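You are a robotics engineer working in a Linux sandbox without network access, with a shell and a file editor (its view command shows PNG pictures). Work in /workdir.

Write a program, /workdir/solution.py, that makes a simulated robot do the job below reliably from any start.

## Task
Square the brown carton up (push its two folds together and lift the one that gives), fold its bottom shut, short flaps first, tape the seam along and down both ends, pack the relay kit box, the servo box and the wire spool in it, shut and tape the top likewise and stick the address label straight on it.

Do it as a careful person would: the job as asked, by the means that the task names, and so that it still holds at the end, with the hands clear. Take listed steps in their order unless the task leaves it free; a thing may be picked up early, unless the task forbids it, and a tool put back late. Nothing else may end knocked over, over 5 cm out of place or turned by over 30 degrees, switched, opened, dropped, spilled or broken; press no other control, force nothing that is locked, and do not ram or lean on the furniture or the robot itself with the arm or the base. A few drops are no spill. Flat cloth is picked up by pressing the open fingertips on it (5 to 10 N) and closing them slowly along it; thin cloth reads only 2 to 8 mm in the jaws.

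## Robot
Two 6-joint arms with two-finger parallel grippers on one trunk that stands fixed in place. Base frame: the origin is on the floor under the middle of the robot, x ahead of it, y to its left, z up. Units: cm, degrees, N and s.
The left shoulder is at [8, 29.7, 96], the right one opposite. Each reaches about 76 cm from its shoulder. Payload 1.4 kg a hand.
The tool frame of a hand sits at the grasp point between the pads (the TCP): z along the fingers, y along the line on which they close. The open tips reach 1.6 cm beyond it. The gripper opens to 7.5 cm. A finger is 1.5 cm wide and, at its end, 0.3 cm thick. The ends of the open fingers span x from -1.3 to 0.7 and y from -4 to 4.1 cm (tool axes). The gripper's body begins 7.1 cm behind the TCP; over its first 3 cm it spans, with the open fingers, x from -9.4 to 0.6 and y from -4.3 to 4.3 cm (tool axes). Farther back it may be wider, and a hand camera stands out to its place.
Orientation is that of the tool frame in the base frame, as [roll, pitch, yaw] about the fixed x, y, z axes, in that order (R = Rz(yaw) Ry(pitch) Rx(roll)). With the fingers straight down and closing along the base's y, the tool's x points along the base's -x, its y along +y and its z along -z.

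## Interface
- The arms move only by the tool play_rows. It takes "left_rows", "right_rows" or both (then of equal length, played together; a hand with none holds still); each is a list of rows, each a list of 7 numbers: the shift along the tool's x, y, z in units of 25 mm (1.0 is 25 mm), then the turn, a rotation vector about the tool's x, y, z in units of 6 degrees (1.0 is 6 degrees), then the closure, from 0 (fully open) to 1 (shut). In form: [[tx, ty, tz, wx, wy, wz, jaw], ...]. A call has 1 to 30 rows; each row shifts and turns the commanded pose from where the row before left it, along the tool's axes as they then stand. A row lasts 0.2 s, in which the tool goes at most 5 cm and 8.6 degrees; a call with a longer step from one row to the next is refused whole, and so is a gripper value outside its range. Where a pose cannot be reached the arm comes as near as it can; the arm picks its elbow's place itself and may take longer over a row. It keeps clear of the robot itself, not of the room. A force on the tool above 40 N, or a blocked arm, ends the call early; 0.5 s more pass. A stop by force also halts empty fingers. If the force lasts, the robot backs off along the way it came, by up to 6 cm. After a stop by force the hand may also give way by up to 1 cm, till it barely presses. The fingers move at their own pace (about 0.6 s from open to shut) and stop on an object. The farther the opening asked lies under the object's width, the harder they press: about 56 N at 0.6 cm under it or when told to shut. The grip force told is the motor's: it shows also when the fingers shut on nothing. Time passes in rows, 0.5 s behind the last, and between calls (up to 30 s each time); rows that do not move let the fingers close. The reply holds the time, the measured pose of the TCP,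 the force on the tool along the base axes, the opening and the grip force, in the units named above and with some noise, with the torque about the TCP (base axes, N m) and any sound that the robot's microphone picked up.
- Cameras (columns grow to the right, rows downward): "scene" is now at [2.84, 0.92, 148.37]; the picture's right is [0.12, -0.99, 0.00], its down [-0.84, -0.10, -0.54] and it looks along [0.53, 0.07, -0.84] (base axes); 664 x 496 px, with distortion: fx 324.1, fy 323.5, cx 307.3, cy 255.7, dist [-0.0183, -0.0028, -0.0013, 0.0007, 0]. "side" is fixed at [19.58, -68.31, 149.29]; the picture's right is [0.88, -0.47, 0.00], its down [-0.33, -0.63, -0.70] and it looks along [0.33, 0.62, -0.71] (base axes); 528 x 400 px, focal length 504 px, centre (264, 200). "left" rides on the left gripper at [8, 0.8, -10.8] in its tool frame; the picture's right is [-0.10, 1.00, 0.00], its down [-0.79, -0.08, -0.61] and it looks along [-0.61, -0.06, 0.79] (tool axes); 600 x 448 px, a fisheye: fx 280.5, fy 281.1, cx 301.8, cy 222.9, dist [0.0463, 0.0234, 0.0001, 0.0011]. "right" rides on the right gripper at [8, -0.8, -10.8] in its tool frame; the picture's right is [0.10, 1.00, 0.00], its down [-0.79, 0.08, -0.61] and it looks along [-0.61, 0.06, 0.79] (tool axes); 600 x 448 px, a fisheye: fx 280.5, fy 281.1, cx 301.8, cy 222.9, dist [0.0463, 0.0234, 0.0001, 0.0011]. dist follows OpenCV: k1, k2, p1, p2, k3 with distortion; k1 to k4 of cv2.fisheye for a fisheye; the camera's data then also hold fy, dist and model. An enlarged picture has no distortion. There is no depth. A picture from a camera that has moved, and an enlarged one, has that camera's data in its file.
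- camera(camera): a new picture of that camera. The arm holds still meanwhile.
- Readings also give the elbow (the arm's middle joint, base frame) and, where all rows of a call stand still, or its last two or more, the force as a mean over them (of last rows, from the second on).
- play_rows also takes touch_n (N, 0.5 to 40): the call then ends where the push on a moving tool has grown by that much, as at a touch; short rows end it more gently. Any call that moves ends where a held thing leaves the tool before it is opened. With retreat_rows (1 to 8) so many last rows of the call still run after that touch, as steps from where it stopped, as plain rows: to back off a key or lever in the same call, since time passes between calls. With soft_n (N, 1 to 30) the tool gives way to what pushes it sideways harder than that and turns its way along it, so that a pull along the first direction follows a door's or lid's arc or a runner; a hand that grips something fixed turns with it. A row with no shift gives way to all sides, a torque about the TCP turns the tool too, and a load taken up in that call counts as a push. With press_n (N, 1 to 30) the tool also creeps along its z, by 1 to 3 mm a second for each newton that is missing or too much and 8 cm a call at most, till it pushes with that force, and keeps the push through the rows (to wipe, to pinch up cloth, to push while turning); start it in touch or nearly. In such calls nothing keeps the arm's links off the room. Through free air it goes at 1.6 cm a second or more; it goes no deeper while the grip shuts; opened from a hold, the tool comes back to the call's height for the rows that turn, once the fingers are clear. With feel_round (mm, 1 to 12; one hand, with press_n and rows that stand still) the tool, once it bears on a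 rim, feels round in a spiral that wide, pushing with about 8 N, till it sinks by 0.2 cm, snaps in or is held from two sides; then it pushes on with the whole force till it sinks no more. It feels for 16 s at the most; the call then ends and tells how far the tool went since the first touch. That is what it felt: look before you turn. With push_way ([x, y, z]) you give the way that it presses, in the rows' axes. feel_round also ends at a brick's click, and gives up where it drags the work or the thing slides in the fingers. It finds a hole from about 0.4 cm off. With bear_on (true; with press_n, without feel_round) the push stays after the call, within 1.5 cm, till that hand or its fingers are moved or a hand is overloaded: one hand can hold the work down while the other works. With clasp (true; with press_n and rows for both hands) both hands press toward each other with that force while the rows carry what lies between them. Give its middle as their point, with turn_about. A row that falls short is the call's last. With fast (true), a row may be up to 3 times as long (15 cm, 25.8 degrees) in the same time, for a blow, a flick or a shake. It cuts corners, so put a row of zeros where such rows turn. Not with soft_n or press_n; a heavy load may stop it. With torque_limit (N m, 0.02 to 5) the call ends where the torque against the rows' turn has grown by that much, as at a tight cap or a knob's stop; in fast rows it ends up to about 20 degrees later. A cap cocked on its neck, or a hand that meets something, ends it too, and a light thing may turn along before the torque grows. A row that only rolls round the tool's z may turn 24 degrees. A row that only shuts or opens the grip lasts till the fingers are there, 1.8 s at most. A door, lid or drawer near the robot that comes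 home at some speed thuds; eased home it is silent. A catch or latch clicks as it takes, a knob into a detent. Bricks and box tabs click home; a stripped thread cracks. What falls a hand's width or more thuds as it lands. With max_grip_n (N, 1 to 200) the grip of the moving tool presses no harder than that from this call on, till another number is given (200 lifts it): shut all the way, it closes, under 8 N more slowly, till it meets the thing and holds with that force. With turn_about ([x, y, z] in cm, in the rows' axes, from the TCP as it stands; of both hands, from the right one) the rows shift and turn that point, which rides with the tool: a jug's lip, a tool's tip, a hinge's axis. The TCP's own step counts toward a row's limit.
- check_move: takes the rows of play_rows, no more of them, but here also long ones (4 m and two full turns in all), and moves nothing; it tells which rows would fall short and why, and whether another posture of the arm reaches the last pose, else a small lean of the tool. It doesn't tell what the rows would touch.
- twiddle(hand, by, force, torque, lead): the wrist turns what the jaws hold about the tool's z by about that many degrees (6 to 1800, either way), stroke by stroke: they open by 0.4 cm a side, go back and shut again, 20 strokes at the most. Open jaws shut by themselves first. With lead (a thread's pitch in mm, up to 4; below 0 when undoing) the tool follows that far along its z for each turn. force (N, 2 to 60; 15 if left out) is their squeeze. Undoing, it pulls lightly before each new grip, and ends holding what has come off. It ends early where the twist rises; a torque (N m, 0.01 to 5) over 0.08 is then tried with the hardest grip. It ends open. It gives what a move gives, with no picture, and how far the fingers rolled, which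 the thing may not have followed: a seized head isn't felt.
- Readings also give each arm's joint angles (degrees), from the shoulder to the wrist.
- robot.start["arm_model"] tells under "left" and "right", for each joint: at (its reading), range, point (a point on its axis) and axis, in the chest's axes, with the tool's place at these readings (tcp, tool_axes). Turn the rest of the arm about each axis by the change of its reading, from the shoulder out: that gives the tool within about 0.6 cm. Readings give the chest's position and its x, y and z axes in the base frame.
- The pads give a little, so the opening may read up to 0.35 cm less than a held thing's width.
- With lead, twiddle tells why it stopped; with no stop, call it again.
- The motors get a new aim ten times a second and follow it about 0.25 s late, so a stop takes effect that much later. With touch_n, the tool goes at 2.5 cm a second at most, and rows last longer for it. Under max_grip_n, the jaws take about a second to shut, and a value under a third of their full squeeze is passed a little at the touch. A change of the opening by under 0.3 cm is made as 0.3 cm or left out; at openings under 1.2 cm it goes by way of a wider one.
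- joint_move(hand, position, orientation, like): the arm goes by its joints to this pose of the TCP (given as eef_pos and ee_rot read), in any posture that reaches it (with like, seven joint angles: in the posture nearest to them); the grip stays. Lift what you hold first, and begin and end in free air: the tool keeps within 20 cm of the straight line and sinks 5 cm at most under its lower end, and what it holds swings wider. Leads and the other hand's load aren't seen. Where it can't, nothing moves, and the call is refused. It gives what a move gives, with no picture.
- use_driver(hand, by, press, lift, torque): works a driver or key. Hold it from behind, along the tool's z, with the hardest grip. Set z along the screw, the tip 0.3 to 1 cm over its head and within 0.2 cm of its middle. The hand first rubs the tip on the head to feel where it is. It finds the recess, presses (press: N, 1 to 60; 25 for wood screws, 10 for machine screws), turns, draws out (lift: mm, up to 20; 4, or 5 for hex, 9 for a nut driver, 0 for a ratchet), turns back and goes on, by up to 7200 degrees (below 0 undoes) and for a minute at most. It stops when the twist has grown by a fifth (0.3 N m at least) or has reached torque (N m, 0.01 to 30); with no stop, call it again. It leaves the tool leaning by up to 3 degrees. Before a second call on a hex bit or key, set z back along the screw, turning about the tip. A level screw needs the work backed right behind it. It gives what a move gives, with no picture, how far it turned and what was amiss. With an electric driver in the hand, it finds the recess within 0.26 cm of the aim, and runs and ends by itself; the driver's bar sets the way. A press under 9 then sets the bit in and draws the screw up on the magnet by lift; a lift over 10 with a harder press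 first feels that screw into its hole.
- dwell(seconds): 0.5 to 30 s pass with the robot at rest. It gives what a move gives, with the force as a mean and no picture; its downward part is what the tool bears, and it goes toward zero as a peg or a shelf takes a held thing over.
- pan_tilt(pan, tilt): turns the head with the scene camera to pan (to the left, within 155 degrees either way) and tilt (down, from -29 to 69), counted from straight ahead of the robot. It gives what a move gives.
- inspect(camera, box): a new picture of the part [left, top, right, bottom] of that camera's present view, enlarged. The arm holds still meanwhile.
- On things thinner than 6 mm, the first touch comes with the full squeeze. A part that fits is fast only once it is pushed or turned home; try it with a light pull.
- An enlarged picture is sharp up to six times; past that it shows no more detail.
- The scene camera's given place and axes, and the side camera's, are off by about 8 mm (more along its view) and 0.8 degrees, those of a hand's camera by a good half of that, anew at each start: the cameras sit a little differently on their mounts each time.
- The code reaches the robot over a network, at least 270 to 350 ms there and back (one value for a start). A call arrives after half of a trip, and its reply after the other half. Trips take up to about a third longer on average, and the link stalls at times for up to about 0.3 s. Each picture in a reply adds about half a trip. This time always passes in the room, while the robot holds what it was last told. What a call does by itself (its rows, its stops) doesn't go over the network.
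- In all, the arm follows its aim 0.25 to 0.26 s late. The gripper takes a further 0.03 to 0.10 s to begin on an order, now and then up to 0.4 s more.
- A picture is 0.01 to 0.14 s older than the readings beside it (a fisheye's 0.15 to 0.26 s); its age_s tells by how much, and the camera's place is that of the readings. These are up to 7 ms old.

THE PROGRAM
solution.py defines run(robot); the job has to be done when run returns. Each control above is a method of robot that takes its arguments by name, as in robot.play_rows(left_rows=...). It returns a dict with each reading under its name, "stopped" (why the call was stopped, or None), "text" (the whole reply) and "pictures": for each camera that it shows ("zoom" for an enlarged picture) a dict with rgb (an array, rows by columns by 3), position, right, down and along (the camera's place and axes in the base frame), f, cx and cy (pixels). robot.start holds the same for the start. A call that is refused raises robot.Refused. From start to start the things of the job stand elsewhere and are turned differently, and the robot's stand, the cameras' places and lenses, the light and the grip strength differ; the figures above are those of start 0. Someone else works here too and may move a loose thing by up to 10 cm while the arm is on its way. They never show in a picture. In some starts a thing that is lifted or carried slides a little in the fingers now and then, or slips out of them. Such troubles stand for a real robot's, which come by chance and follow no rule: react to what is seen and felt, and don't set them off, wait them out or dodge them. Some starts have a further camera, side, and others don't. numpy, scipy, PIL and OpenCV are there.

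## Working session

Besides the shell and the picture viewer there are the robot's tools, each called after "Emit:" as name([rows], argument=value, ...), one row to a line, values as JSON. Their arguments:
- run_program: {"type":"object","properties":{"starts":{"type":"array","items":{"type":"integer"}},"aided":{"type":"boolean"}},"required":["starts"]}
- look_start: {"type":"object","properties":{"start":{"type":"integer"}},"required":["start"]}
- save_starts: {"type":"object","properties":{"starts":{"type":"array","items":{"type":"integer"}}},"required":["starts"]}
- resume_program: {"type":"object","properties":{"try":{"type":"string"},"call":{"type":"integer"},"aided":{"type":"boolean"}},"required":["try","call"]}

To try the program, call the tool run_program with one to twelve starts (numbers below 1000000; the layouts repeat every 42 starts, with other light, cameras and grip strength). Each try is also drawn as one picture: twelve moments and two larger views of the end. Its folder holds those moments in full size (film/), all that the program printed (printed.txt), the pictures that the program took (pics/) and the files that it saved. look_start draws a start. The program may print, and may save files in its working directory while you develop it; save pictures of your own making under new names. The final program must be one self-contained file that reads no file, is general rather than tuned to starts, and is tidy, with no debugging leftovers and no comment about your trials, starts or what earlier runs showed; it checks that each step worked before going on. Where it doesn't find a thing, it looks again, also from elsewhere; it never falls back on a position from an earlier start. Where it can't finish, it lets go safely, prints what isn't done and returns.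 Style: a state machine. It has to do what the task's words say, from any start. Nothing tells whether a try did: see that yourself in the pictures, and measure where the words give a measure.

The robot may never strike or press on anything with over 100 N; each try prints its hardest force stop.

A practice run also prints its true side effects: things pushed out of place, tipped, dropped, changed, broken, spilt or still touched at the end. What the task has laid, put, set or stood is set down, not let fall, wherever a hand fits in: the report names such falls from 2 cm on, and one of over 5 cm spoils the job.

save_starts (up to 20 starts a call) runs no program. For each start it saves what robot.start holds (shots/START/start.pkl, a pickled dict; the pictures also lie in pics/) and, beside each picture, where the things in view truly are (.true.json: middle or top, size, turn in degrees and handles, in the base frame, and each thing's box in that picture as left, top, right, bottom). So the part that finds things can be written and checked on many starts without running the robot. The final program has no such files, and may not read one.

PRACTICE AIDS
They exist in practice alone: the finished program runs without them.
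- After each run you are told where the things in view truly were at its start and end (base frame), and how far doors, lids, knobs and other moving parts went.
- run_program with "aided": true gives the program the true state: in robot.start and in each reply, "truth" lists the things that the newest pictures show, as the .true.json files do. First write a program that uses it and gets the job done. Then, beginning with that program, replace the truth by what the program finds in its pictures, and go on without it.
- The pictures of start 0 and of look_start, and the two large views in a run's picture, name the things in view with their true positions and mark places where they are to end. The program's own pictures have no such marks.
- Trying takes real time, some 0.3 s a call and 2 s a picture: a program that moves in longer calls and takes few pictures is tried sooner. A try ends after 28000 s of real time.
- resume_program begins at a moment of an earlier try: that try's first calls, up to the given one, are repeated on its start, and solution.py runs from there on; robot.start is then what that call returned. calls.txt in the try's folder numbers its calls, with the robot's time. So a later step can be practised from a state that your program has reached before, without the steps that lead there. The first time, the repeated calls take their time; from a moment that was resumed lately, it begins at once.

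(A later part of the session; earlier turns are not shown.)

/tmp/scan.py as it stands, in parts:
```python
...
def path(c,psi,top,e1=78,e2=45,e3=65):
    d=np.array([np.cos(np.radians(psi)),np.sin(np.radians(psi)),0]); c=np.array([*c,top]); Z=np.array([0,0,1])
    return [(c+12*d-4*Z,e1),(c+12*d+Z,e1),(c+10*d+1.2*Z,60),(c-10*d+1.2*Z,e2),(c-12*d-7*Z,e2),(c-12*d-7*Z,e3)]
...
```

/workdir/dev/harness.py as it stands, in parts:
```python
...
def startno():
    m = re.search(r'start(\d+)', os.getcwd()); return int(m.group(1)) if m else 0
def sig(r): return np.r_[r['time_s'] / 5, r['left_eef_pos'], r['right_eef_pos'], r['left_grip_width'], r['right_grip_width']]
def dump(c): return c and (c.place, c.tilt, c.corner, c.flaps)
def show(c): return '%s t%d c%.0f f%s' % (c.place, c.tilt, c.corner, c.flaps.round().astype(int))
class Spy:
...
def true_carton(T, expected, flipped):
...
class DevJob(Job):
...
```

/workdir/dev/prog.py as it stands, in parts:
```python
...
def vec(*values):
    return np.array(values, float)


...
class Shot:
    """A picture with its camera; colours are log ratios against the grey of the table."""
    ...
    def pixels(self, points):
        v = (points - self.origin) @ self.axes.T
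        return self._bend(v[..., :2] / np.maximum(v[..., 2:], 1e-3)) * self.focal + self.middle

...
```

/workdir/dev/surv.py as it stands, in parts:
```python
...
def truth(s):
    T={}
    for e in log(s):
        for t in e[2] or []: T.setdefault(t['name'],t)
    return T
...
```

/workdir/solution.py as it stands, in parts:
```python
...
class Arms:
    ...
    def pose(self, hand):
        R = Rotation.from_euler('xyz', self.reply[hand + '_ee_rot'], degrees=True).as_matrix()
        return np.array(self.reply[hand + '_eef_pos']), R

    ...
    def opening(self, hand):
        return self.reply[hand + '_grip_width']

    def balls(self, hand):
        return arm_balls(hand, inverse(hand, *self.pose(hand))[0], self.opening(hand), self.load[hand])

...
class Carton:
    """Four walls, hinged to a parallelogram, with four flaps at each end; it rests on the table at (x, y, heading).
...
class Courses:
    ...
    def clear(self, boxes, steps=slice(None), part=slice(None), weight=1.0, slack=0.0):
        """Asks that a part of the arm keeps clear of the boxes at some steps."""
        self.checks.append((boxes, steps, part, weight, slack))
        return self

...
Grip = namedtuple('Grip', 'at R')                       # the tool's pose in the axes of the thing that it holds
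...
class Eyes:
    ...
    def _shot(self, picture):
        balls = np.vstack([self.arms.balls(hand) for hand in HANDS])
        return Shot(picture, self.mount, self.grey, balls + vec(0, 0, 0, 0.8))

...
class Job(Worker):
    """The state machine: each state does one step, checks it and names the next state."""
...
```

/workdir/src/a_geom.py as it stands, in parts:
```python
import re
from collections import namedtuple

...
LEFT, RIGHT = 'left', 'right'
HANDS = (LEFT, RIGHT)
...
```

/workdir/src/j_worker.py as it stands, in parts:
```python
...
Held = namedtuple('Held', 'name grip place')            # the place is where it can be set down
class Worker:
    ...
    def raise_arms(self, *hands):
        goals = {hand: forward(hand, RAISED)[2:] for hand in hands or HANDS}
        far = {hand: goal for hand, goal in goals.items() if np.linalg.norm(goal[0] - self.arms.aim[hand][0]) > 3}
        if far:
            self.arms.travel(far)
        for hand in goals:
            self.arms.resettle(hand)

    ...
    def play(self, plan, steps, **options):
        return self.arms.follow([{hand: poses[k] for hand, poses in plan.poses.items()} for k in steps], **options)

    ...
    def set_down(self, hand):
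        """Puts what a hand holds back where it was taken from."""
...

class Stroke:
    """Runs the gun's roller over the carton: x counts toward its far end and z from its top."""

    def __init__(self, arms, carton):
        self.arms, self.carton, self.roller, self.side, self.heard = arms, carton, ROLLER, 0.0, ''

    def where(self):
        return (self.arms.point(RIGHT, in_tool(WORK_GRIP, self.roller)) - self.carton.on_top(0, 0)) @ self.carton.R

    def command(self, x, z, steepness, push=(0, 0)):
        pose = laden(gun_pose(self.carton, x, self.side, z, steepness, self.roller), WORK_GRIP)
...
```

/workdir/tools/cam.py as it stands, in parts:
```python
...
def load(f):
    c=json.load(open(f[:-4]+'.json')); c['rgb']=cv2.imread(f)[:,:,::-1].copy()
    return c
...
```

```bash
cd /workdir; cat src/k_job.py; cat dev/harness.py
```

```text
# ---------------------------------------------------------------- the job

SQUARING_PLACE, FLAP_PLACE, TAPING_PLACE = vec(44, -12, -90), vec(39, -4, -90), vec(42, -15, -49)
TIPPING_PLACE, PACKING_PLACE = vec(44, -10, -90), vec(38, 0, -120)


def thing_outline(shot, boxes, margin):
    mask = np.zeros_like(shot.free)
    for box in boxes:
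        mask |= shot.area(box.centre + (CUBE * (box.half + margin)) @ box.R.T)
    return mask


class Job(Worker):
    """The state machine: each state does one step, checks it and names the next state."""

    def __init__(self, robot):
        super().__init__(robot)
        self.bottom_done, self.gun_home, self.label_roll = False, None, None

    def survey(self):
        self.raise_arms()
        shots = self.eyes.calibrate()
        found = {}
        for name, finder in {'carton': find_flat, **FINDERS}.items():
            found[name] = next((place for place in map(finder, shots) if place is not None), None)
            if found[name] is None:
                raise Failed('the %s is not to be seen' % name)
        self.carton = Carton(found.pop('carton'), 90, 2)
        self.room.places.update(found)
        shot = max(shots, key=lambda shot: shot.axes[2] @ unit(self.carton.centre - shot.origin))
        known = thing_outline(shot, self.room.boxes()[1:] + [self.carton.hull(), PLATE], 1.2)
        self.room.edge = edge = find_edge(shot, self.carton.centre, known)
        left = rz(edge[2])[:2, 1]
        wall = max([place[:2] @ left + 12 for place in found.values()] + [vec(x, 43) @ left for x in (-15, 15)])
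        self.room.places['wall'] = np.r_[edge[:2] + wall * left, edge[2]]
        leaflet = find_leaflet(shot, edge, known)
        if leaflet is not None:
            self.room.places['leaflet'] = leaflet
        self.gun_home = found['gun']
        return 'square_up'

    # -- squaring up

    def square_up(self):
        self.look()
        if self.carton.corner > 30:
            return 'stand_up'
        plan = plan_squaring(self.room, self.carton) if abs(wrap(self.carton.place[2] + 90)) < 70 else None
        if not plan or plan.score < 0.3:
            goal, there = first_good(stations(self.room, self.carton, SQUARING_PLACE), lambda c: plan_squaring(self.room, c))
            if there and (not plan or there.score > plan.score + 0.3):
                self.drag(goal)
                return 'square_up'
        if not plan:
            raise Failed('there is no room to square the carton up')
        self.lift_fold(plan)
        self.raise_arms()
        self.look()
        if self.carton.corner < 30:
            raise Failed('the carton stayed flat')
        return 'stand_up'

    def lift_fold(self, plan):
        arms, flat = self.arms, self.carton
        along, R = flat.R[:, 0], {hand: plan.poses[hand][0][1] for hand in HANDS}
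        tips = {hand: plan.poses[hand][0][0] + R[hand] @ TIP for hand in HANDS}
        arms.travel({hand: tip_at(tips[hand] + 5 * Z, R[hand]) for hand in HANDS}, 1)
        self.still_there()
        arms.follow([{hand: tip_at(tips[hand] + 1.8 * Z, R[hand]) for hand in HANDS}], step=1.2)
        for hand in HANDS:
            arms.shift(hand, -3.3 * Z, step=0.5, touch_n=10)
            tips[hand][2] = arms.point(hand)[2]
        table, hover = tips[RIGHT][2], 0.55
        for inward in (0, 1, 2, 3, 3.7):
            arms.play({RIGHT: between(arms.aim[RIGHT], tip_at(tips[RIGHT] - inward * along + hover * Z, R[RIGHT]), 2)})
            hover += 0.6 * (table + 0.3 - arms.point(RIGHT)[2])
        tips = {LEFT: arms.point(LEFT), RIGHT: vec(*arms.point(RIGHT)[:2], table + hover)}

        def push(force, tip):
            goals = {LEFT: pressing(LEFT, tip_at(tips[LEFT], R[LEFT]), 0.7 * force * along - 3 * Z),
                     RIGHT: pressing(RIGHT, tip_at(tip, R[RIGHT]), -force * along)}
            return {hand: between(arms.aim[hand], goal, max(4, steps_between(arms.aim[hand], goal, 1.5, 4))) for hand, goal in goals.items()}

        arms.play(push(6, tips[RIGHT]))
        span, fold = (arms.point(RIGHT) - arms.point(LEFT)) @ along, tips[RIGHT] + 0.8 * Z
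        for force in (6, 12, 17, 22, 27, 32):
            moved = arms.play(push(force, fold))
            if not moved or (arms.point(RIGHT) - arms.point(LEFT)) @ along < span - 3:
                break
        fold[2] -= 0.8
        for angle, force in ((6, 14), (15, 10), (30, 7), (45, 6), (60, 5), (75, 4), (90, 3), (100, 2), (107, 2)):
            arms.play(push(force, fold_arc(flat, fold, [angle])[0]))
        arms.wait(6)
        arms.line(RIGHT, *[tip_at(tip + 0.6 * along, R[RIGHT]) for tip in fold_arc(flat, fold, (90, 75, 60, 45))], step=1.5)
        arms.follow([{LEFT: tip_at(tips[LEFT] + 2.5 * (Z - 0.7 * along), R[LEFT]),
                      RIGHT: tip_at(fold_arc(flat, fold, [45])[0] + 2 * along + 5 * Z, R[RIGHT])}], step=1.5)
        self.carton = flat.but(corner=60, place=flat.place - np.r_[along[:2] * (1 + WIDTH / 2 * (1 - cos(60))), 0])

    def drag(self, goal):
        """Slides the flat carton toward a goal, by at most 45 degrees."""
        flat, arms = self.carton, self.arms
        angle = wrap(goal.place[2] - flat.place[2])
        goal = goal.but(place=vec(*goal.place[:2], flat.place[2] + angle))
        goal = flat.toward(goal, 1 / np.ceil(abs(angle) / 45 + 0.01))
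        plan = plan_drag(self.room, flat, goal)
        if not plan:
            raise Failed('the flat carton cannot be slid')
        above = lambda k, z: {hand: (poses[k][0] + z * Z, poses[k][1]) for hand, poses in plan.poses.items()}
        arms.travel(above(0, 4), 1)
        self.still_there()
        arms.follow([above(0, 0.5)], step=1)
        arms.follow([{hand: pressing(hand, pose, -7 * Z) for hand, pose in above(k, 0).items()} for k in range(4)], step=0.8)
        arms.follow([above(3, 0.5), above(3, 4)], step=1)
        self.raise_arms()
        self.carton = goal

    def stand_up(self):
        """Tips the lying carton so that its working end is on top."""
        self.look()
        if self.carton.tilt:
            tube = self.carton
            ideal = vec(*FLAP_PLACE[:2], tube.place[2] / 2 - 45)
            _, plan = first_good(stations(self.room, tube.but(tilt=0), ideal, 60), lambda c: plan_carry(self.room, tube, c), 1.2)
            if not plan:
                raise Failed('there is no room to stand the carton up')
            self.by_flaps(plan)
        if self.carton.tilt:
            raise Failed('the carton did not stand up')
        return 'pick' if self.bottom_done else 'true_up'

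    def true_up(self):
        """Bends the corner creases past square until the tube stays square."""
        self.look()
        for seconds in (4, 15, 30):
            off = self.carton.corner - 90
            if abs(off) < 5:
                break
            corner = WIDEST_CORNER + 3 if off < 0 else 60 - off / 2
            plan = self.bring(FLAP_PLACE, lambda c: plan_shear(self.room, c, corner), 0.3, 60)
            self.by_flaps(plan, 6, seconds)
        if abs(self.carton.corner - 90) > 9:
            raise Failed('the carton will not stay square')
        return 'fold_short'

    # -- folding and taping

    def fold_short(self):
        self.look()
        if self.carton.flaps[list(SHORT)].min() > 87:
            return 'fold_long'
        plan = self.bring(FLAP_PLACE, lambda c: plan_short(self.room, c), 0.7)
        self.approach(plan, 1 - PINCH_OPEN / 7.5)
        self.play(plan, range(1, 5), step=1.2)
        self.play(plan, [5], step=0.2, jaws=dict.fromkeys(HANDS, 1 - PINCH_SHUT / 7.5), jaws_over=(0, 1))
        self.arms.wait(25)
        self.play(plan, [4], step=0.4, jaws=dict.fromkeys(HANDS, 1 - PINCH_OPEN / 7.5), jaws_over=(0, 1))
        self.play(plan, [6], step=1.5)
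        self.carton = self.carton.folded(SHORT, 90)
        self.raise_arms()
        self.look()
        if self.carton.flaps[list(SHORT)].min() < 84:
            raise Failed('a short flap springs back too far')
        return 'fold_long'

    def fold_long(self):
        """Folds one long flap while the other hand backs the carton, then the other."""
        self.look()
        if self.carton.flaps[list(LONG)].min() > 44:
            return 'fetch_gun'
        plan = self.bring(TAPING_PLACE, lambda c: weakest(plan_tape(self.room, c), lambda: plan_long(self.room, c)))
        plan, arms = plan_long(self.room, self.carton), self.arms
        left, right = plan.poses[LEFT], plan.poses[RIGHT]
        self.approach(plan, 1)
        arms.line(LEFT, (left[6][0] + 1.5 * self.carton.outward(2), left[6][1]), left[6], step=1)
        arms.line(RIGHT, *right[1:6], pressing(RIGHT, right[5], -6 * Z), step=1)
        arms.line(LEFT, (left[6][0] + 1.5 * self.carton.outward(2), left[6][1]), *left[:6], pressing(LEFT, left[5], -6 * Z), step=1)
        arms.wait(30)
        self.play(plan, (5, 4, 3, 2, 1), step=1.2)
        self.carton = self.carton.folded(LONG, 52)
        self.raise_arms()
        self.look()
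        if self.carton.flaps[list(LONG)].min() < 42:
            raise Failed('a long flap springs back too far')
        return 'fetch_gun'

    def fetch_gun(self):
        self.bring(TAPING_PLACE, lambda c: plan_tape(self.room, c), 0.3)
        self.find('gun')
        for _ in range(3):
            plan = plan_gun_grasp(self.room, self.carton, self.room.places['gun'], WORK_GRIP)
            if plan and plan.score > 0.6:
                self.take_gun(WORK_GRIP)
                self.arms.line(RIGHT, laden(plan.poses[RIGHT][2], WORK_GRIP), step=1.5)
                return 'tape'
            parking = plan_gun_parking(self.room, self.carton)
            if parking is not None:
                self.move_gun(parking)
        raise Failed('the gun cannot be taken in hand')

    def tape(self):
        self.look()
        arms, plan = self.arms, plan_tape(self.room, self.carton)
        if not plan:
            raise Failed('there is no room to tape the carton')
        stroke, left = Stroke(arms, self.carton.folded(WALLS, 90)), plan.poses[LEFT]
        arms.travel({RIGHT: stroke.command(*GUN_COURSE[0])})
        stroke.go(*GUN_COURSE[0])
        self.eyes.close_up(arms.point(RIGHT, in_tool(WORK_GRIP, ROLL)), 18)
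        arms.travel({LEFT: left[0]}, 0)
        self.still_there()
        arms.line(LEFT, left[1], step=0.6)
        arms.line(LEFT, left[2], pressing(LEFT, left[2], -18 * Z), step=0.4, jaw=0.35, jaws_over=(0, 0.5))
        self.eyes.close_up(self.carton.centre, 24)
        level = stroke.up_far_end()
        arms.line(LEFT, left[2], left[1], step=0.6)
        arms.line(LEFT, left[3], step=1, jaw=1)
        arms.line(LEFT, pressing(LEFT, left[4], -15 * Z), step=0.5)
        stroke.down_near_end(level)
        stroke.away()
        arms.line(LEFT, left[4], left[3], step=0.6)
        self.carton = stroke.carton
        self.raise_arms(LEFT)
        self.set_down(RIGHT)
        self.raise_arms()
        self.look()
        if self.carton.flaps[list(LONG)].min() < 80:
            raise Failed('the tape does not hold the flaps')
        return 'return_gun' if self.bottom_done else 'turn_over'

    def turn_over(self):
        """Lays the carton on its side, open end toward the robot."""
        self.look()
        if self.carton.tilt == 0:
            self.by_clasp(self.bring(TIPPING_PLACE, lambda c: abs(c.place[2] + 90) < 25 and plan_clasp(self.room, c, c.but(tilt=-90)), 0.7))
        if self.carton.tilt != -90:
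            raise Failed('the carton did not tip over')
        self.carton, self.bottom_done = self.carton.other_end(), True
        return 'stand_up'

    # -- packing

    def pick(self):
        name = next((name for name in ITEMS if name not in self.carton.contents), None)
        if name is None:
            return 'fold_short'
        self.look()
        self.find(name)
        plan = self.bring(PACKING_PLACE, lambda c: plan_item(self.room, c, name), 0.6)
        (hand, poses), = plan.poses.items()
        self.take_up(hand, name, plan.goal, poses, 2 * ITEMS[name][1][1])
        self.arms.line(hand, poses[2], step=1.5)
        return 'put'

    def put(self):
        (hand, (name, grip, _)), = self.held.items()
        self.look()
        plan = plan_put(self.room, self.carton, name, hand, grip)
        if not plan:
            raise Failed('there is no room for the %s in the carton' % name)
        self.approach(plan, None)
        self.eyes.from_hand(hand)
        self.play(plan, (1, 2), step=1.2)
        self.play(plan, [3], step=0.6)
        self.let_go(hand, self.arms.opening(hand) + LET_GO)
        self.play(plan, (2, 1, 0), step=1.5)
        self.eyes.from_hand(hand)
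        self.carton = self.carton.but(contents={**self.carton.contents, name: plan.goal})
        self.raise_arms()
        return 'pick'

    # -- finishing

    def return_gun(self):
        self.find('gun')
        for _ in range(3):
            place = self.room.places['gun']
            if np.linalg.norm(placed(ROLL, place) - placed(ROLL, self.gun_home)) < 2 and abs(wrap(place[2] - self.gun_home[2])) < 10:
                return 'peel'
            self.move_gun(self.gun_home)
        raise Failed('the gun is not back in its place')

    def peel(self):
        self.look()
        self.find('label')
        plan, arms = self.bring(TAPING_PLACE, lambda c: plan_label(self.room, c), 0.4), self.arms
        arms.travel({LEFT: plan.poses[LEFT][0]}, 0.35)
        self.close_look(LEFT, 'label')
        self.play(plan, (1, 2), step=0.5)
        arms.grip([LEFT], 1)
        self.play(plan, (3, 4, 5), step=0.5)
        self.label_roll = plan.goal
        return 'stick'

    def stick(self):
        self.look()
        arms, plan = self.arms, plan_stick(self.room, self.carton, self.label_roll)
        if not plan:
            raise Failed('there is no room to stick the label on')
        left, right = plan.poses[LEFT], plan.poses[RIGHT]
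        arms.travel({LEFT: left[0]}, room=9)
        self.still_there()
        self.eyes.close_up(arms.point(LEFT), 12)
        arms.line(LEFT, *left[1:5], step=0.5)
        self.eyes.close_up(arms.point(LEFT), 12)
        arms.travel({RIGHT: right[4]}, 1)
        arms.line(RIGHT, right[5], pressing(RIGHT, right[5], -6 * Z), step=0.5)
        arms.line(LEFT, left[5], step=0.15, jaw=0.84, jaws_over=(0, 1))
        arms.line(LEFT, *left[6:], step=0.5)
        arms.line(RIGHT, right[5], right[7], step=0.5)
        self.raise_arms()
        self.look()
        return None




# ================================================================ DEV HARNESS (not part of the final program)
import os, glob, pickle, copyreg, time, traceback
np.set_printoptions(precision=1, suppress=True, linewidth=200, legacy='1.25')
def startno():
    m = re.search(r'start(\d+)', os.getcwd()); return int(m.group(1)) if m else 0
def sig(r): return np.r_[r['time_s'] / 5, r['left_eef_pos'], r['right_eef_pos'], r['left_grip_width'], r['right_grip_width']]
def dump(c): return c and (c.place, c.tilt, c.corner, c.flaps)
def show(c): return '%s t%d c%.0f f%s' % (c.place, c.tilt, c.corner, c.flaps.round().astype(int))
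class Spy:
    def __init__(s, robot): s.robot, s.start, s.Refused, s.n, s.truth, s.fresh, s.heard = robot, robot.start, robot.Refused, 0, {}, {}, []
    def __getattr__(s, name):
        def call(**k):
            s.n += 1; r = getattr(s.robot, name)(**k)
            if r.get('pictures'): s.fresh = {t['name']: t for t in r.get('truth') or []}; s.truth.update(s.fresh)
            if r.get('stopped') and 'touch' not in r['stopped']: print('  STOP@%d' % s.n, r['stopped'][:110])
            if 'out of reach' in r['text'] or 'would meet' in r['text']: print('  SHORT@%d' % s.n, [l for l in r['text'].split('\n') if 'reach' in l or 'meet' in l][0][:140])
            s.heard += [l[7:] for l in r['text'].split('\n') if l.startswith('heard')]
            return r
        return call
NAMES = ['brown carton' + (' %s wall' % w if w != 'front' else '') for w in ('front', 'right', 'back', 'left')] + \
        ['brown carton %s %s flap' % (w, e) for e in ('bottom', 'top') for w in ('front', 'right', 'back', 'left')]
def true_carton(T, expected, flipped):
    have = [k for k in range(12) if NAMES[k] in T and 'centre' in T[NAMES[k]]]
    if len(have) < 2: return None
    P = np.array([T[NAMES[k]]['centre'] for k in have]); old = expected.other_end().flaps if flipped else expected.flaps
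    fl = [T[NAMES[k]]['now'] if k in have else None for k in range(4, 12)]
    fl = [f if f is not None else (fl[(k + 2) % 4 + k // 4 * 4] or old[k]) for k, f in enumerate(fl)]
    cs = [180 - T[n]['now'] if 'back' in n else T[n]['now'] for n in NAMES[1:4] if n in T]
    corner = cs[0] if cs else expected.corner
    best = None
    for tilt in (0, 90, -90, 180):
        M = Carton(vec(0, 0, 0), tilt, corner, fl).middles[have]; a, b = M - M.mean(0), P - P.mean(0)
        h = np.degrees(np.arctan2((a[:, 0] * b[:, 1] - a[:, 1] * b[:, 0]).sum(), (a[:, :2] * b[:, :2]).sum()))
        t = P.mean(0) - rz(h) @ M.mean(0); e = np.abs(M @ rz(h).T + [t[0], t[1], 0] - P).mean()
        if best is None or e < best[0]: best = (e, Carton(vec(t[0], t[1], h), tilt, corner, fl))
    c = best[1].other_end() if flipped else best[1]
    if best[0] > .3: print('   (truth misfit %.1f)' % best[0])
    if c.tilt == 0: return c.facing(expected.place[2])
    if c.tilt == -expected.tilt: c = Carton(c.place + vec(0, 0, 180), -c.tilt, c.corner, c.flaps[[2, 3, 0, 1, 6, 7, 4, 5]])
    return c.but(place=vec(*c.place[:2], expected.place[2] + wrap(c.place[2] - expected.place[2])))
class DevJob(Job):
    def log(s, kind, shot, *more):
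        pic = dict(shot.picture); pic['rgb'] = cv2.imencode('.jpg', pic['rgb'], [1, 97])[1]
        with open('looks.pkl', 'ab') as f:
            pickle.dump((kind, s.state, pic, s.eyes.mount, s.eyes.grey, np.vstack([s.arms.balls(h) for h in HANDS]), dict(s.room.places), {h: s.arms.pose(h) for h in HANDS}, *more), f)
    def look(s, expected):
        if USE_VISION:
            try: Job.look(s, expected)
            finally:
                t = true_carton(s.robot.fresh, expected, s.bottom_done)
                for shot in s.eyes.recent: s.log('carton', shot, dump(expected), dump(t))
                s.eyes.recent.clear()
                if t is None or VERBOSE: print('  see', show(s.carton))
                if t is not None and (VERBOSE or np.abs(t.points - s.carton.points)[:4].max() > .8): print('  TRUE', show(t), 'seen', show(s.carton))
            return
        shot = s.eyes.close_up(expected.centre, 22); T = dict(s.robot.fresh)
        s.carton = true_carton(T, expected, s.bottom_done)
        s.log('carton', shot, dump(expected), dump(s.carton))
        if s.carton is None: s.carton = expected; print('  no truth')
        elif np.abs(s.carton.points - expected.points).max() > .25: print('  true', show(s.carton), 'off', s.carton.place - expected.place)
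    def save(s):
        s.arms.play({LEFT: [s.arms.aim[LEFT]]})
        d = {k: v for k, v in s.__dict__.items() if k not in ('robot', 'arms', 'eyes', 'room', 'carton')}
        v = s.eyes.view
        with open('state3.pkl', 'ab') as f:
            pickle.dump((sig(s.arms.reply), d, dump(s.carton), s.room.__dict__, (s.arms.aim, s.arms.jaw, s.arms.load), (s.eyes.mount, s.eyes.grey, v and v.picture), s.robot.n), f)
    def restore(s):
        for f in sorted(glob.glob('/workdir/runs/*_start%d/state3.pkl' % startno()))[::-1]:
            with open(f, 'rb') as fh:
                while True:
                    try: e = pickle.load(fh)
                    except EOFError: break
                    if np.abs(e[0] - sig(s.robot.start)).max() < .5:
                        s.__dict__.update(e[1]); s.carton = e[2] and Carton(*e[2]); s.room.__dict__.update(e[3])
                        s.arms.aim, s.arms.jaw, s.arms.load = e[4]; s.eyes.mount, s.eyes.grey, pic = e[5]; s.eyes.view = pic and s.eyes._shot(pic); s.robot.n = e[6]
                        return True
        print('NO SAVED STATE')
def run(robot):
    job = DevJob(Spy(robot)); job.state = 'survey'; fails = 0
    if robot.start['time_s'] > 0: job.restore(); RESUMED(job)
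    while job.state and job.state != STOP_AT:
        job.save(); print('%s @%d t=%d' % (job.state, job.robot.n, job.arms.reply['time_s']), *job.robot.heard); job.robot.heard.clear()
        try: job.state = getattr(job, job.state)()
        except Failed as e:
            print('  FAILED', e); fails += 1
            if fails > MAX_FAILS: break
            if hasattr(job, 'recover'): job.recover()
            else: job.raise_arms()
    job.save(); print('end %s @%d t=%d' % (job.state, job.robot.n, job.arms.reply['time_s']), *job.robot.heard)
    if QUIET: job.raise_arms(); robot.pan_tilt(pan=150, tilt=-25)
USE_VISION, VERBOSE, STOP_AT, MAX_FAILS, QUIET = False, False, None, 1, False
RESUMED = lambda job: None
```

```bash
cd /workdir; cat tools/build.py; cat dev/mock2.py dev/mock_extra.py dev/t_pack.py dev/looks.py dev/layouts.py; ls runs | tail -12
```

```text
"""build.py -> dev/prog.py;  build.py final -> solution.py;  build.py dev 'python code' -> solution.py with the harness"""
import glob,sys
s=''.join(open(f).read() for f in sorted(glob.glob('/workdir/src/*.py'))).rstrip()+'\n'
open('/workdir/dev/prog.py','w').write(s)
if sys.argv[1:2]==['final']: open('/workdir/solution.py','w').write(s)
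if sys.argv[1:2]==['dev']: open('/workdir/solution.py','w').write(s+open('/workdir/dev/harness.py').read()+'\n'.join(open(a).read() if a.endswith('.py') else a for a in sys.argv[2:])+'\n')
print(len(s.split('\n')),'lines')
"""kinematic dry run of solution.py (dev build) on layouts: python3 dev/mock2.py STATE s1 s2 ..."""
import sys,os,tempfile,time,types,io,contextlib
sys.path.insert(0,'/workdir/dev')
import layouts
import numpy as np
M=types.ModuleType('sol'); exec(compile(open('/workdir/solution.py').read(),'/workdir/solution.py','exec'),M.__dict__)
from scipy.spatial.transform import Rotation
class Robot:
    class Refused(Exception): pass
    def __init__(s):
        s.P={h:M.forward(h,M.RAISED)[2:] for h in M.HANDS}; s.j={h:0 for h in M.HANDS}; s.t=0; s.start=s.rep()
    def rep(s,stopped=None):
        r=dict(time_s=s.t,stopped=stopped,text='heard: rip, snap',pictures={})
        for h in M.HANDS:
            r[h+'_eef_pos']=list(s.P[h][0]); r[h+'_ee_rot']=list(Rotation.from_matrix(s.P[h][1]).as_euler('xyz',degrees=True)); r[h+'_grip_width']=max(.3,7.5*(1-s.j[h])); r[h+'_grip_force']=0; r[h+'_force']=[0,0,0]; r[h+'_torque']=[0,0,0]
        return r
    def play_rows(s,**k):
        for h in M.HANDS:
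            for w in k.get(h+'_rows',[]):
                assert np.linalg.norm(w[:3])<=2.001 and np.linalg.norm(w[3:6])<=8.6/6 and 0<=w[6]<=1,w
                p,R=s.P[h]; s.P[h]=(p+R@w[:3]*2.5,R@M.turn(np.array(w[3:6])*6)); s.j[h]=w[6]
                m=M.inverse(h,*s.P[h])[1]
                if m<0: s.bad=min(getattr(s,'bad',0),m)
        s.t+=.8+.2*max(len(k.get(h+'_rows',[])) for h in M.HANDS)
        return s.rep()
    def dwell(s,seconds): s.t+=seconds; return s.rep()
class MockJob(M.Job):
    def look(s,expected): s.carton=expected; s.robot.t+=1.5
    def bring(s,*a,**k):
        p=M.Job.bring(s,*a,**k); print(' [%s %.1f]'%(s.carton.place.round(0),p.score),end=''); return p
if os.path.exists('/workdir/dev/mock_extra.py'): exec(open('/workdir/dev/mock_extra.py').read())
for n in map(int,sys.argv[2:]):
    job=MockJob(Robot()); r,flat=layouts.layout(n); job.room.places,job.room.edge=r.places,r.edge; job.carton=M.Carton(flat.place,90,2); job.gun_home=r.places['gun']
    st='square_up'; print(n,end=''); c0=time.process_time()
    for k in range(60):
        if not st or st==sys.argv[1]: break
        t0=time.process_time(); print(' |',st,end='')
        try: st=getattr(job,st)()
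        except M.Failed as e: print(' FAILED',e,end=''); break
        if time.process_time()-t0>6: print(' (%.0fs)'%(time.process_time()-t0),end='')
        if getattr(job.robot,'bad',0): print(' REACH%.0f'%job.robot.bad,end=''); job.robot.bad=0
    print('  t=%d cpu=%d'%(job.robot.t,time.process_time()-c0),flush=True)
class MockJob(MockJob):
    def look(s,*g): s.carton=g[0] if g else s.carton; s.robot.t+=1.5
    def still_there(s): pass
    def find(s,n): pass
    def close_look(s,*a): return np.zeros(3)
    def take_up(s,hand,name,grip,poses,width): s.robot.w=width; M.Job.take_up(s,hand,name,grip,poses,width); s.robot.w=.3
    def __init__(s,r):
        M.Job.__init__(s,r); s.eyes.close_up=s.eyes.from_hand=lambda *a:None
_rep=Robot.rep
def rep(s,stopped=None):
    r=_rep(s,stopped)
    for h in M.HANDS: r[h+'_grip_width']=max(getattr(s,'w',.3),r[h+'_grip_width'])
    return r
Robot.rep=rep
import sys,time; sys.path[:0]=['/workdir/dev']
from layouts import *
r,flat=layout(11)
up=Carton(vec(46,-14,-43),flaps=eval(sys.argv[1])+[90]*4)
for pl in ((38,-6,-92),(38,0,-120),(34,-2,-120),(36,2,-135),(42,4,-135),(40,8,-110),(40,-4,-135),(36,-4,-150),(34,0,-90),(34,0,-60)):
    c=up.but(place=vec(*pl)); print(pl,round(r.room_round(c),1),end=': '); t=time.time()
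    for n in ITEMS:
        p=plan_item(r,c,n)
        if not p: print(n[:5],None,end=' | '); continue
        q=plan_put(r,c,n,LEFT,p.goal); c=c.but(contents={**c.contents,n:q.goal})
        P=q.poses[LEFT]; print(n[:5],round(p.score,1),q.goal[:2],'lean',round(np.degrees(np.arcsin(-p.goal.R[0,2]))),'tilt',[round(np.degrees(np.arcsin(R[:,2]@c.R[:,1]))) for _,R in P[::3]],end=' | ')
    print('%.1fs'%(time.time()-t))
import sys,pickle,glob; sys.path[:0]=['/workdir/dev']
from prog import *
np.set_printoptions(precision=1,suppress=True,linewidth=200,legacy='1.25')
def entries(run):
    out=[]
    with open(run+'/looks.pkl','rb') as fh:
        while True:
            try: out.append(pickle.load(fh))
            except EOFError: return out
def shot_of(e):
    pic=dict(e[2]); pic['rgb']=cv2.imdecode(pic['rgb'],1)
    return Shot(pic,e[3] if e[0]!='hand' else np.zeros(6),e[4] if e[0]!='hand' else None,e[5]+vec(0,0,0,.8) if e[0]!='hand' else np.zeros((0,4)))
def show(c): return '%s t%d c%.0f f%s' % (c.place, c.tilt, c.corner, c.flaps.round().astype(int))
def draw(im,shot,c,col=(0,255,0)):
    for P in c.points: cv2.polylines(im,[shot.pixels((P[[0,1,5,4]]+P[[2,3,7,6]])/2).round().astype(np.int32)],True,col,1)
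def sheet(ims,cols,size=(400,300)):
    ims=[cv2.resize(i,size,interpolation=cv2.INTER_AREA) for i in ims]; ims+=[0*ims[0]]*(-len(ims)%cols)
    cv2.imwrite('/workdir/view/m.png',np.vstack([np.hstack(ims[i:i+cols]) for i in range(0,len(ims),cols)]))
if __name__=='__main__':
    E=entries(sys.argv[1]); ims=[]
    for k in (eval(sys.argv[2]) if len(sys.argv)>2 else range(len(E))):
        e=E[k]; im=shot_of(e).picture['rgb'][:,:,::-1].copy(); cv2.putText(im,'%d %s'%(k,e[1]),(5,28),0,1,(0,0,255),2); ims.append(im)
    sheet(ims,4)
"""rooms for offline planning"""
import sys; sys.path[:0]=['/workdir/dev']
from prog import *
import lay,surv
np.set_printoptions(precision=2,suppress=True,linewidth=170,legacy='1.25')
def layout(s):
    T=lay.things(s)
    if s in surv.S: T={**surv.truth(s),**T}
    r=Room()
    for n in ITEMS: r.places[n]=vec(*T[n]['centre'][:2],T[n]['yaw'])
    t=T['address label']; r.places['label']=vec(*t['centre'][:2],t['yaw']+90)
    t=T['brown carton inside']; h=t['yaw']; c=np.array(t['top'])+rz(h)@vec(7.5,4.5,0); flat=Carton(vec(c[0],c[1],h),90,2)
    th={9:40,27:40,21:-42}.get(s,0)
    n=rz(th)@X; d=min((flat.points.reshape(-1,3)@n).min()-2,min(r.places[k][:2]@n[:2] for k in ITEMS)-5); r.edge=vec(*(d*n)[:2],th)
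    t=T.get('red tape gun')
    if t: g=np.array(t['centre'])-rz(t['yaw']+4)@vec(9.5,1.15,0); r.places['gun']=vec(g[0],g[1],t['yaw']+4)
    else:
        g=flat.centre+rz(th)@vec(-4,-32,0); r.places['gun']=vec(g[0],g[1],th+12)
    l=d*n+rz(th)@vec(41,flat.centre@rz(th)@Y-10,0); r.places['leaflet']=vec(l[0],l[1],th)
    y=max((rz(-th)@vec(*p[:2],0))[1] for p in r.places.values())+14; y=max(y,(rz(-th)@vec(15,43,0))[1],(rz(-th)@vec(-15,43,0))[1]); w=rz(th)@vec(40,y,0); r.places['wall']=vec(w[0],w[1],th)
    return r,flat
050_start9
051_start18
051_start21
051_start27
051_start31
051_start40
051_start9
052_start0
052_start11
052_start18
053_start11
053_start53
```

```bash
cd /workdir; cat > src/l_run.py <<'EOF'
STEP_BACK = {'tape': 'fetch_gun', 'put': 'pick'}        # where a failed state starts over, if not with itself
PATIENCE = 4                                            # failures allowed to a state


class Machine:
    """Runs the states, and after a failure brings the hands to safety and tries again."""

    def __init__(self, job):
        self.job, self.state, self.failures = job, 'survey', Counter()

    def step(self):
        try:
            self.state = getattr(self.job, self.state)()
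        except (Failed, self.job.robot.Refused) as trouble:
            print('%s: %s' % (self.state, trouble))
            key = self.state, self.job.bottom_done
            self.failures[key] += 0.5 if isinstance(trouble, Moved) else 1
            if not isinstance(trouble, Moved):
                self.state = STEP_BACK.get(self.state, self.state)
                self.job.recover()
            if self.failures[key] >= PATIENCE:
                self.job.recover()
                print('Not done: the step "%s" and those after it.' % key[0])
                self.state = None


def run(robot):
    machine = Machine(Job(robot))
    while machine.state:
        machine.step()
EOF
sed -i 's/^from collections import namedtuple/from collections import Counter, namedtuple/' src/a_geom.py
python3 - <<'EOF'
import re
p='/workdir/src/j_worker.py'; s=open(p).read()
s=s.replace('''

class Stroke:''','''
    def recover(self):
        """Sets down what the hands hold and takes them clear."""
        for hand in list(self.held):
            self.set_down(hand)
        self.raise_arms()


class Stroke:''')
open(p,'w').write(s)
p='/workdir/dev/harness.py'; s=open(p).read()
s=s[:s.index('class DevJob')]
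s=s.replace("def dump(c): return c and (c.place, c.tilt, c.corner, c.flaps)","def dump(c): return c and (c.place, c.tilt, c.corner, c.flaps, c.contents)")
s=s.replace("""            if r.get('pictures'): s.fresh = {t['name']: t for t in r.get('truth') or []}; s.truth.update(s.fresh)
            if r.get('stopped') and 'touch' not in r['stopped']: print""","""            if r.get('pictures'):
                s.fresh = {t['name']: t for t in r.get('truth') or []}; s.truth.update(s.fresh)
                for kind, pic in r['pictures'].items(): s.job.log(kind, pic)
            if r.get('stopped') and 'touch' not in r['stopped'] and 'as was asked' not in r['stopped']: print""")
s+='''class DevJob(Job):
    def log(s, kind, pic):
        pic = dict(pic); pic['rgb'] = cv2.imencode('.jpg', pic['rgb'], [1, 95])[1]
        with open('looks.pkl', 'ab') as f:
            pickle.dump(('hand' if kind in HANDS else kind, s.machine.state, pic, s.eyes.mount, s.eyes.grey, np.vstack([s.arms.balls(h) for h in HANDS]), dict(s.room.places),
                         {h: s.arms.pose(h) for h in HANDS}, dump(s.carton), s.robot.fresh, dict(n=s.robot.n, cam=kind, aim=dict(s.arms.aim), opening={h: s.arms.opening(h) for h in HANDS}, bottom_done=s.bottom_done,
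                         held={h: (v.name, tuple(v.grip), v.place) for h, v in s.held.items()})), f)
    def look(s, *guesses):
        before = s.carton
        Job.look(s, *guesses)
        t = true_carton(s.robot.fresh, s.carton, s.bottom_done)
        if VERBOSE and np.abs(before.points - s.carton.points).max() > .6: print('  see', show(s.carton), 'off', s.carton.place - before.place)
        if t is not None and np.abs(t.points - s.carton.points)[:4].max() > .8: print('  TRUE', show(t), 'seen', show(s.carton))
    def save(s):
        s.arms.play({LEFT: [s.arms.aim[LEFT]]})
        d = {k: v for k, v in s.__dict__.items() if k not in ('robot', 'arms', 'eyes', 'room', 'carton', 'held', 'machine')}
        v = s.eyes.view
        with open('state4.pkl', 'ab') as f:
            pickle.dump((sig(s.arms.reply), d, dump(s.carton), s.room.__dict__, (s.arms.aim, s.arms.jaw, s.arms.load, s.arms.astray), (s.eyes.mount, s.eyes.grey, v and v.picture), s.robot.n,
                         {h: (v.name, tuple(v.grip), v.place) for h, v in s.held.items()}, s.machine.state), f)
    def restore(s):
        for f in sorted(glob.glob('/workdir/runs/*_start%d/state4.pkl' % startno()))[::-1]:
            with open(f, 'rb') as fh:
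                while True:
                    try: e = pickle.load(fh)
                    except EOFError: break
                    if np.abs(e[0] - sig(s.robot.start)).max() < .5:
                        s.__dict__.update(e[1]); s.carton = e[2] and Carton(*e[2]); s.room.__dict__.update(e[3])
                        s.arms.aim, s.arms.jaw, s.arms.load, s.arms.astray = e[4]; s.eyes.mount, s.eyes.grey, pic = e[5]; s.eyes.view = pic and s.eyes._shot(pic); s.robot.n = e[6]
                        s.held = {h: Held(v[0], Grip(*v[1]), v[2]) for h, v in e[7].items()}; s.machine.state = e[8]
                        return True
        print('NO SAVED STATE')
def run(robot):
    spy = Spy(robot); spy.job = job = DevJob(spy); job.machine = m = Machine(job)
    if robot.start['time_s'] > 0: job.restore(); RESUMED(job)
    stop = lambda: STOP_AT in (m.state, (m.state, job.bottom_done))
    try:
        while m.state and not stop() and sum(m.failures.values()) <= MAX_FAILS:
            job.save(); print('%s @%d t=%d' % (m.state, spy.n, job.arms.reply['time_s']), *spy.heard); spy.heard.clear()
            m.step()
    except Exception: print(traceback.format_exc()[-900:])
    job.save(); print('end %s @%d t=%d' % (m.state, spy.n, job.arms.reply['time_s']), *spy.heard)
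    if QUIET: robot.pan_tilt(pan=150, tilt=-25)
VERBOSE, STOP_AT, MAX_FAILS, QUIET = True, 'never', 0.9, False
RESUMED = lambda job: None
'''
open(p,'w').write(s)
EOF
python3 tools/build.py dev 'STOP_AT="pick"'; python3 -c "import ast;ast.parse(open('/workdir/solution.py').read())"; grep -n "heard" dev/harness.py | head -3
```

```text
2045 lines
12:    def __init__(s, robot): s.robot, s.start, s.Refused, s.n, s.truth, s.fresh, s.heard = robot, robot.start, robot.Refused, 0, {}, {}, []
21:            s.heard += [l[7:] for l in r['text'].split('\n') if l.startswith('heard')]
83:            job.save(); print('%s @%d t=%d' % (m.state, spy.n, job.arms.reply['time_s']), *spy.heard); spy.heard.clear()
```

Emit:
run_program(starts=[11,0], aided=true)

```text
start 11: the program ran to its end; ended at 211 s after 84 calls; force stops 0; side effects: none; picture: runs/054_start11/film.png
truly, at the start (base frame, cm): brown carton middle [44.5, -8.5, 74.2], turned -90.0 degrees; relay kit box middle [50.6, 24.2, 75.5], turned -28.0 degrees; brown carton inside top [40.0, -8.5, 81.8], turned -90.0 degrees; servo box middle [30.6, 17.1, 75.7], turned 8.0 degrees; wire spool middle [39.3, 26.0, 75.6], turned 77.0 degrees; address label middle [55.5, 12.5, 81.5], turned -90.0 degrees; brown carton left bottom flap middle [36.0, -5.5, 74.8], turned to 0.0 degrees (shut 90.0, open 0.0); brown carton front bottom flap middle [35.6, -8.5, 74.2], turned to 0.0 degrees (shut 90.0, open 0.0); brown carton left wall middle [44.5, -5.5, 74.8], turned to 2.0 degrees (shut 90.0, open 0.0); brown carton back bottom flap middle [35.6, -23.5, 75.1], turned to 0.0 degrees (shut 90.0, open 0.0); brown carton right bottom flap middle [36.0, -26.5, 74.4], turned to -0.0 degrees (shut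 90.0, open 0.0); brown carton back wall middle [44.5, -23.5, 75.1], turned to 178.0 degrees (shut 90.0, open 0.0); brown carton left top flap middle [53.0, -5.5, 74.8], turned to 0.0 degrees (shut 90.0, open 0.0); brown carton right wall middle [44.5, -26.5, 74.4], turned to 2.0 degrees (shut 90.0, open 0.0); brown carton front top flap middle [53.4, -8.5, 74.2], turned to 0.0 degrees (shut 90.0, open 0.0); label feeder middle [58.1, 12.5, 77.7], turned -90.0 degrees
truly, at the end (base frame, cm): brown carton middle [30.0, -3.7, 86.6], turned -100.0 degrees; relay kit box middle [50.6, 24.2, 75.5], turned -28.0 degrees; brown carton inside top [37.6, -5.1, 91.1], turned -100.0 degrees; servo box middle [30.6, 17.1, 75.7], turned 8.0 degrees; wire spool middle [39.3, 26.0, 75.6], turned 77.0 degrees; address label middle [55.5, 12.5, 81.5], turned -90.0 degrees
truly, parts that move: brown carton left bottom flap turns from 90 (shut) to 0 (open) degrees: 0 at the start, -1 to 155.5 on the way, 101.2 at the end; brown carton front bottom flap turns from 90 (shut) to 0 (open) degrees: 0 at the start, 0 to 3.9 on the way, 1 at the end; brown carton left wall turns from 90 (shut) to 0 (open) degrees: 2 at the start, 2 to 135 on the way, 87.4 at the end; brown carton back bottom flap turns from 90 (shut) to 0 (open) degrees: 0 at the start, -11 to 4 on the way, 1.4 at the end; brown carton right bottom flap turns from 90 (shut) to 0 (open) degrees: -0 at the start, -0.6 to 153.8 on the way, 101.6 at the end; brown carton back wall turns from 90 (shut) to 0 (open) degrees: 178 at the start, 45 to 178 on the way, 92.6 at the end; brown carton left top flap turns from 90 (shut) to 0 (open) degrees: 0 at the start, 0 to 0 on the way, 0 at the end; brown carton right wall turns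 from 90 (shut) to 0 (open) degrees: 2 at the start, 2 to 135 on the way, 87.4 at the end
survey @1 t=0
square_up @11 t=17
  see [ 44.6 -16.1 -90.2] t90 c2 f[0 0 0 0 0 0 0 0] off [-0.4 -0.2 -0.9]
  see [ 44.8 -11.2 -91.1] t90 c63 f[0 0 0 0 0 0 0 0] off [ 0.2  0.2 -0.9]
stand_up @46 t=87
  see [ 37.1  -5.6 -96.2] t0 c59 f[0 1 3 1 0 0 0 0] off [ 2.1  0.4 -3.6]
true_up @57 t=117
  see [ 37.6  -5.6 -99.2] t0 c91 f[1 1 5 1 0 0 0 0] off [ 0.5 -0.  -3. ]
fold_short @71 t=157
  STOP@76 stopped in row 4 (right hand): the held thing left the tool; the commanded pose is now the measured one
  see [  37.7   -5.7 -100.1] t0 c87 f[  2   5   3 101   0   0   0   0] off [ 0.1 -0.  -1.5]
fold_short: a short flap springs back too far
end fold_short @84 t=210

start 0: the program ran to its end; ended at 296 s after 103 calls; force stops 0; side effects: none; picture: runs/054_start0/film.png
truly, at the start (base frame, cm): brown carton middle [43.0, -1.1, 74.2], turned -68.0 degrees; relay kit box middle [44.2, 27.8, 75.5], turned -30.0 degrees; brown carton inside top [38.8, -2.7, 81.8], turned -68.0 degrees; servo box middle [62.7, 29.7, 75.7], turned -36.0 degrees; wire spool middle [33.9, 23.0, 75.6], turned 68.0 degrees; address label middle [56.9, 17.0, 81.5], turned -90.0 degrees; brown carton left bottom flap middle [33.9, -1.5, 74.8], turned to 0.0 degrees (shut 90.0, open 0.0); brown carton front bottom flap middle [34.7, -4.4, 74.2], turned to 0.0 degrees (shut 90.0, open 0.0); brown carton left wall middle [41.8, 1.7, 74.8], turned to 2.0 degrees (shut 90.0, open 0.0); brown carton back bottom flap middle [40.4, -18.3, 75.1], turned to 0.0 degrees (shut 90.0, open 0.0); label feeder middle [59.5, 16.9, 77.7], turned -90.0 degrees; brown carton right bottom flap middle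 [41.8, -20.9, 74.4], turned to -0.0 degrees (shut 90.0, open 0.0); brown carton left top flap middle [49.7, 4.9, 74.8], turned to 0.0 degrees (shut 90.0, open 0.0); brown carton back wall middle [48.6, -15.0, 75.1], turned to 178.0 degrees (shut 90.0, open 0.0); brown carton front top flap middle [51.2, 2.3, 74.2], turned to 0.0 degrees (shut 90.0, open 0.0); brown carton right wall middle [49.7, -17.8, 74.4], turned to 2.0 degrees (shut 90.0, open 0.0)
truly, at the end (base frame, cm): brown carton middle [37.6, -20.5, 86.6], turned -45.0 degrees; relay kit box middle [44.2, 27.8, 75.5], turned -30.0 degrees; brown carton inside top [43.0, -15.1, 91.1], turned -45.0 degrees; servo box middle [62.7, 29.7, 75.7], turned -36.0 degrees; wire spool middle [33.9, 23.0, 75.6], turned 68.0 degrees; address label middle [56.9, 17.0, 81.5], turned -90.0 degrees
truly, parts that move: brown carton left bottom flap turns from 90 (shut) to 0 (open) degrees: 0 at the start, 0 to 155.7 on the way, 94.2 at the end; brown carton front bottom flap turns from 90 (shut) to 0 (open) degrees: 0 at the start, 0 to 90.4 on the way, 53 at the end; brown carton left wall turns from 90 (shut) to 0 (open) degrees: 2 at the start, 2 to 135 on the way, 89.6 at the end; brown carton back bottom flap turns from 90 (shut) to 0 (open) degrees: 0 at the start, -15.2 to 0 on the way, -1.3 at the end; brown carton right bottom flap turns from 90 (shut) to 0 (open) degrees: -0 at the start, -1.2 to 149.6 on the way, 90.5 at the end; brown carton left top flap turns from 90 (shut) to 0 (open) degrees: 0 at the start, 0 to 0 on the way, 0 at the end; brown carton back wall turns from 90 (shut) to 0 (open) degrees: 178 at the start, 45 to 178 on the way, 90.4 at the end; brown carton front top flap turns from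 90 (shut) to 0 (open) degrees: 0 at the start, 0 to 14.4 on the way, 4.1 at the end
survey @1 t=1
square_up @11 t=17
  see [ 45.7  -8.3 -67.8] t90 c2 f[0 0 0 0 0 0 0 0] off [-0.3  0.  -1.5]
  see [ 44.4  -3.6 -68.7] t90 c70 f[0 0 0 0 0 0 0 0] off [ 0.5  0.2 -0.9]
stand_up @48 t=90
  see [ 41.9  -2.2 -76.9] t0 c67 f[ 0  1 -3  2  0  0  0  0] off [0.9 0.8 1.5]
true_up @59 t=119
  see [ 42.3  -1.5 -89.7] t0 c92 f[ 0  0 -4  2  0  0  0  0] off [ 0.5  0.7 -1.5]
fold_short @72 t=153
fold_long @83 t=205
  see [ 45.7 -11.9 -47. ] t0 c89 f[ 1 90 -3 95  0  0  0  0] off [1.7 0.1 0. ]
  see [ 43.  -15.2 -44.6] t0 c89 f[53 89 -1 93  0  0  0  0] off [-2.6 -3.3  2.4]
fold_long: a long flap springs back too far
end fold_long @103 t=296
```

```bash
cd /workdir; cat > dev/looks.py <<'EOF'
import sys,pickle,glob; sys.path[:0]=['/workdir/dev']
from prog import *
np.set_printoptions(precision=1,suppress=True,linewidth=200,legacy='1.25')
def entries(run):
    out=[]
    with open(run+'/looks.pkl','rb') as fh:
        while True:
            try: out.append(pickle.load(fh))
            except EOFError: return out
def shot_of(e):
    pic=dict(e[2]); pic['rgb']=cv2.imdecode(pic['rgb'],1)
    return Shot(pic,e[3] if e[0]!='hand' else np.zeros(6),e[4] if e[0]!='hand' else None,e[5]+vec(0,0,0,.8) if e[0]!='hand' else np.zeros((0,4)))
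def show(c): return '%s t%d c%.0f f%s' % (c.place, c.tilt, c.corner, c.flaps.round().astype(int))
def draw(im,shot,c,col=(0,255,0)):
    for P in c.points: cv2.polylines(im,[shot.pixels((P[[0,1,5,4]]+P[[2,3,7,6]])/2).round().astype(np.int32)],True,col,1)
def sheet(ims,cols,size=(400,300)):
    ims=[cv2.resize(i,size,interpolation=cv2.INTER_AREA) for i in ims]; ims+=[0*ims[0]]*(-len(ims)%cols)
    cv2.imwrite('/workdir/view/m.png',np.vstack([np.hstack(ims[i:i+cols]) for i in range(0,len(ims),cols)]))
def bgr(e): return shot_of(e).picture['rgb'][:,:,::-1].copy()
if __name__=='__main__':
    ims=[]
    for a in sys.argv[1:]:
        if a.isdigit(): continue
        run,_,idx=a.partition(':'); E=entries(glob.glob('/workdir/runs/'+run.replace('_','_start'))[0])
        if not idx: print(run,' '.join('%d:%s@%d%s'%(k,e[1],e[10]['n'],{'zoom':'','scene':'W'}.get(e[0],'H')) for k,e in enumerate(E))); continue
        for k in eval('np.r_[%s]'%idx):
            e=E[k]; im=bgr(e); cv2.putText(im,'%d %s @%d'%(k,e[1],e[10]['n']),(5,28),0,1,(0,0,255),2); ims.append(im)
    cols=int(sys.argv[-1]) if sys.argv[-1].isdigit() else 3
    if ims: sheet(ims,cols,(1500//cols,1125//cols) if cols>2 else (664,496))
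EOF
python3 dev/looks.py 054_11 054_0; python3 dev/looks.py 054_11:-2,-1 054_0:-3,-2,-1; tail -32 runs/054_start0/calls.txt | cut -c1-170; ls runs/054_start0/film
```

```text
054_11 0:survey@4W 1:survey@6W 2:survey@8W 3:survey@10W 4:square_up@12 5:square_up@14 6:square_up@45 7:stand_up@47 8:stand_up@49 9:stand_up@56 10:true_up@58 11:true_up@61 12:true_up@70 13:fold_short@72 14:fold_short@74 15:fold_short@83
054_0 0:survey@4W 1:survey@6W 2:survey@8W 3:survey@10W 4:square_up@12 5:square_up@14 6:square_up@46W 7:square_up@47 8:stand_up@49 9:stand_up@51 10:stand_up@58 11:true_up@60 12:true_up@62 13:true_up@71 14:fold_short@73 15:fold_short@75 16:fold_short@82 17:fold_long@84 18:fold_long@86 19:fold_long@93 20:fold_long@95 21:fold_long@102
72 153.2 s play_rows
73 153.6 s inspect
74 160.8 s play_rows
75 161.4 s inspect
76 166.6 s play_rows
77 168.2 s play_rows
78 194.2 s dwell
79 195.5 s play_rows
80 197.2 s play_rows
81 201.6 s play_rows
82 202.1 s inspect
83 205.5 s play_rows
84 206.0 s inspect
85 214.1 s play_rows
86 214.5 s inspect
87 217.8 s play_rows
88 219.7 s play_rows
89 222.9 s play_rows
90 224.8 s play_rows
91 226.2 s play_rows
92 231.2 s play_rows
93 231.5 s inspect
94 239.9 s play_rows
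95 240.3 s inspect
96 243.8 s play_rows
97 248.1 s play_rows
98 253.6 s play_rows
99 284.4 s dwell
100 287.6 s play_rows
101 292.0 s play_rows
102 292.4 s inspect
103 296.0 s play_rows
00_0s.png
01_10s.png
02_24s.png
03_43s.png
04_58s.png
05_78s.png
06_88s.png
07_115s.png
08_143s.png
09_194s.png
10_231s.png
11_296s.png
```

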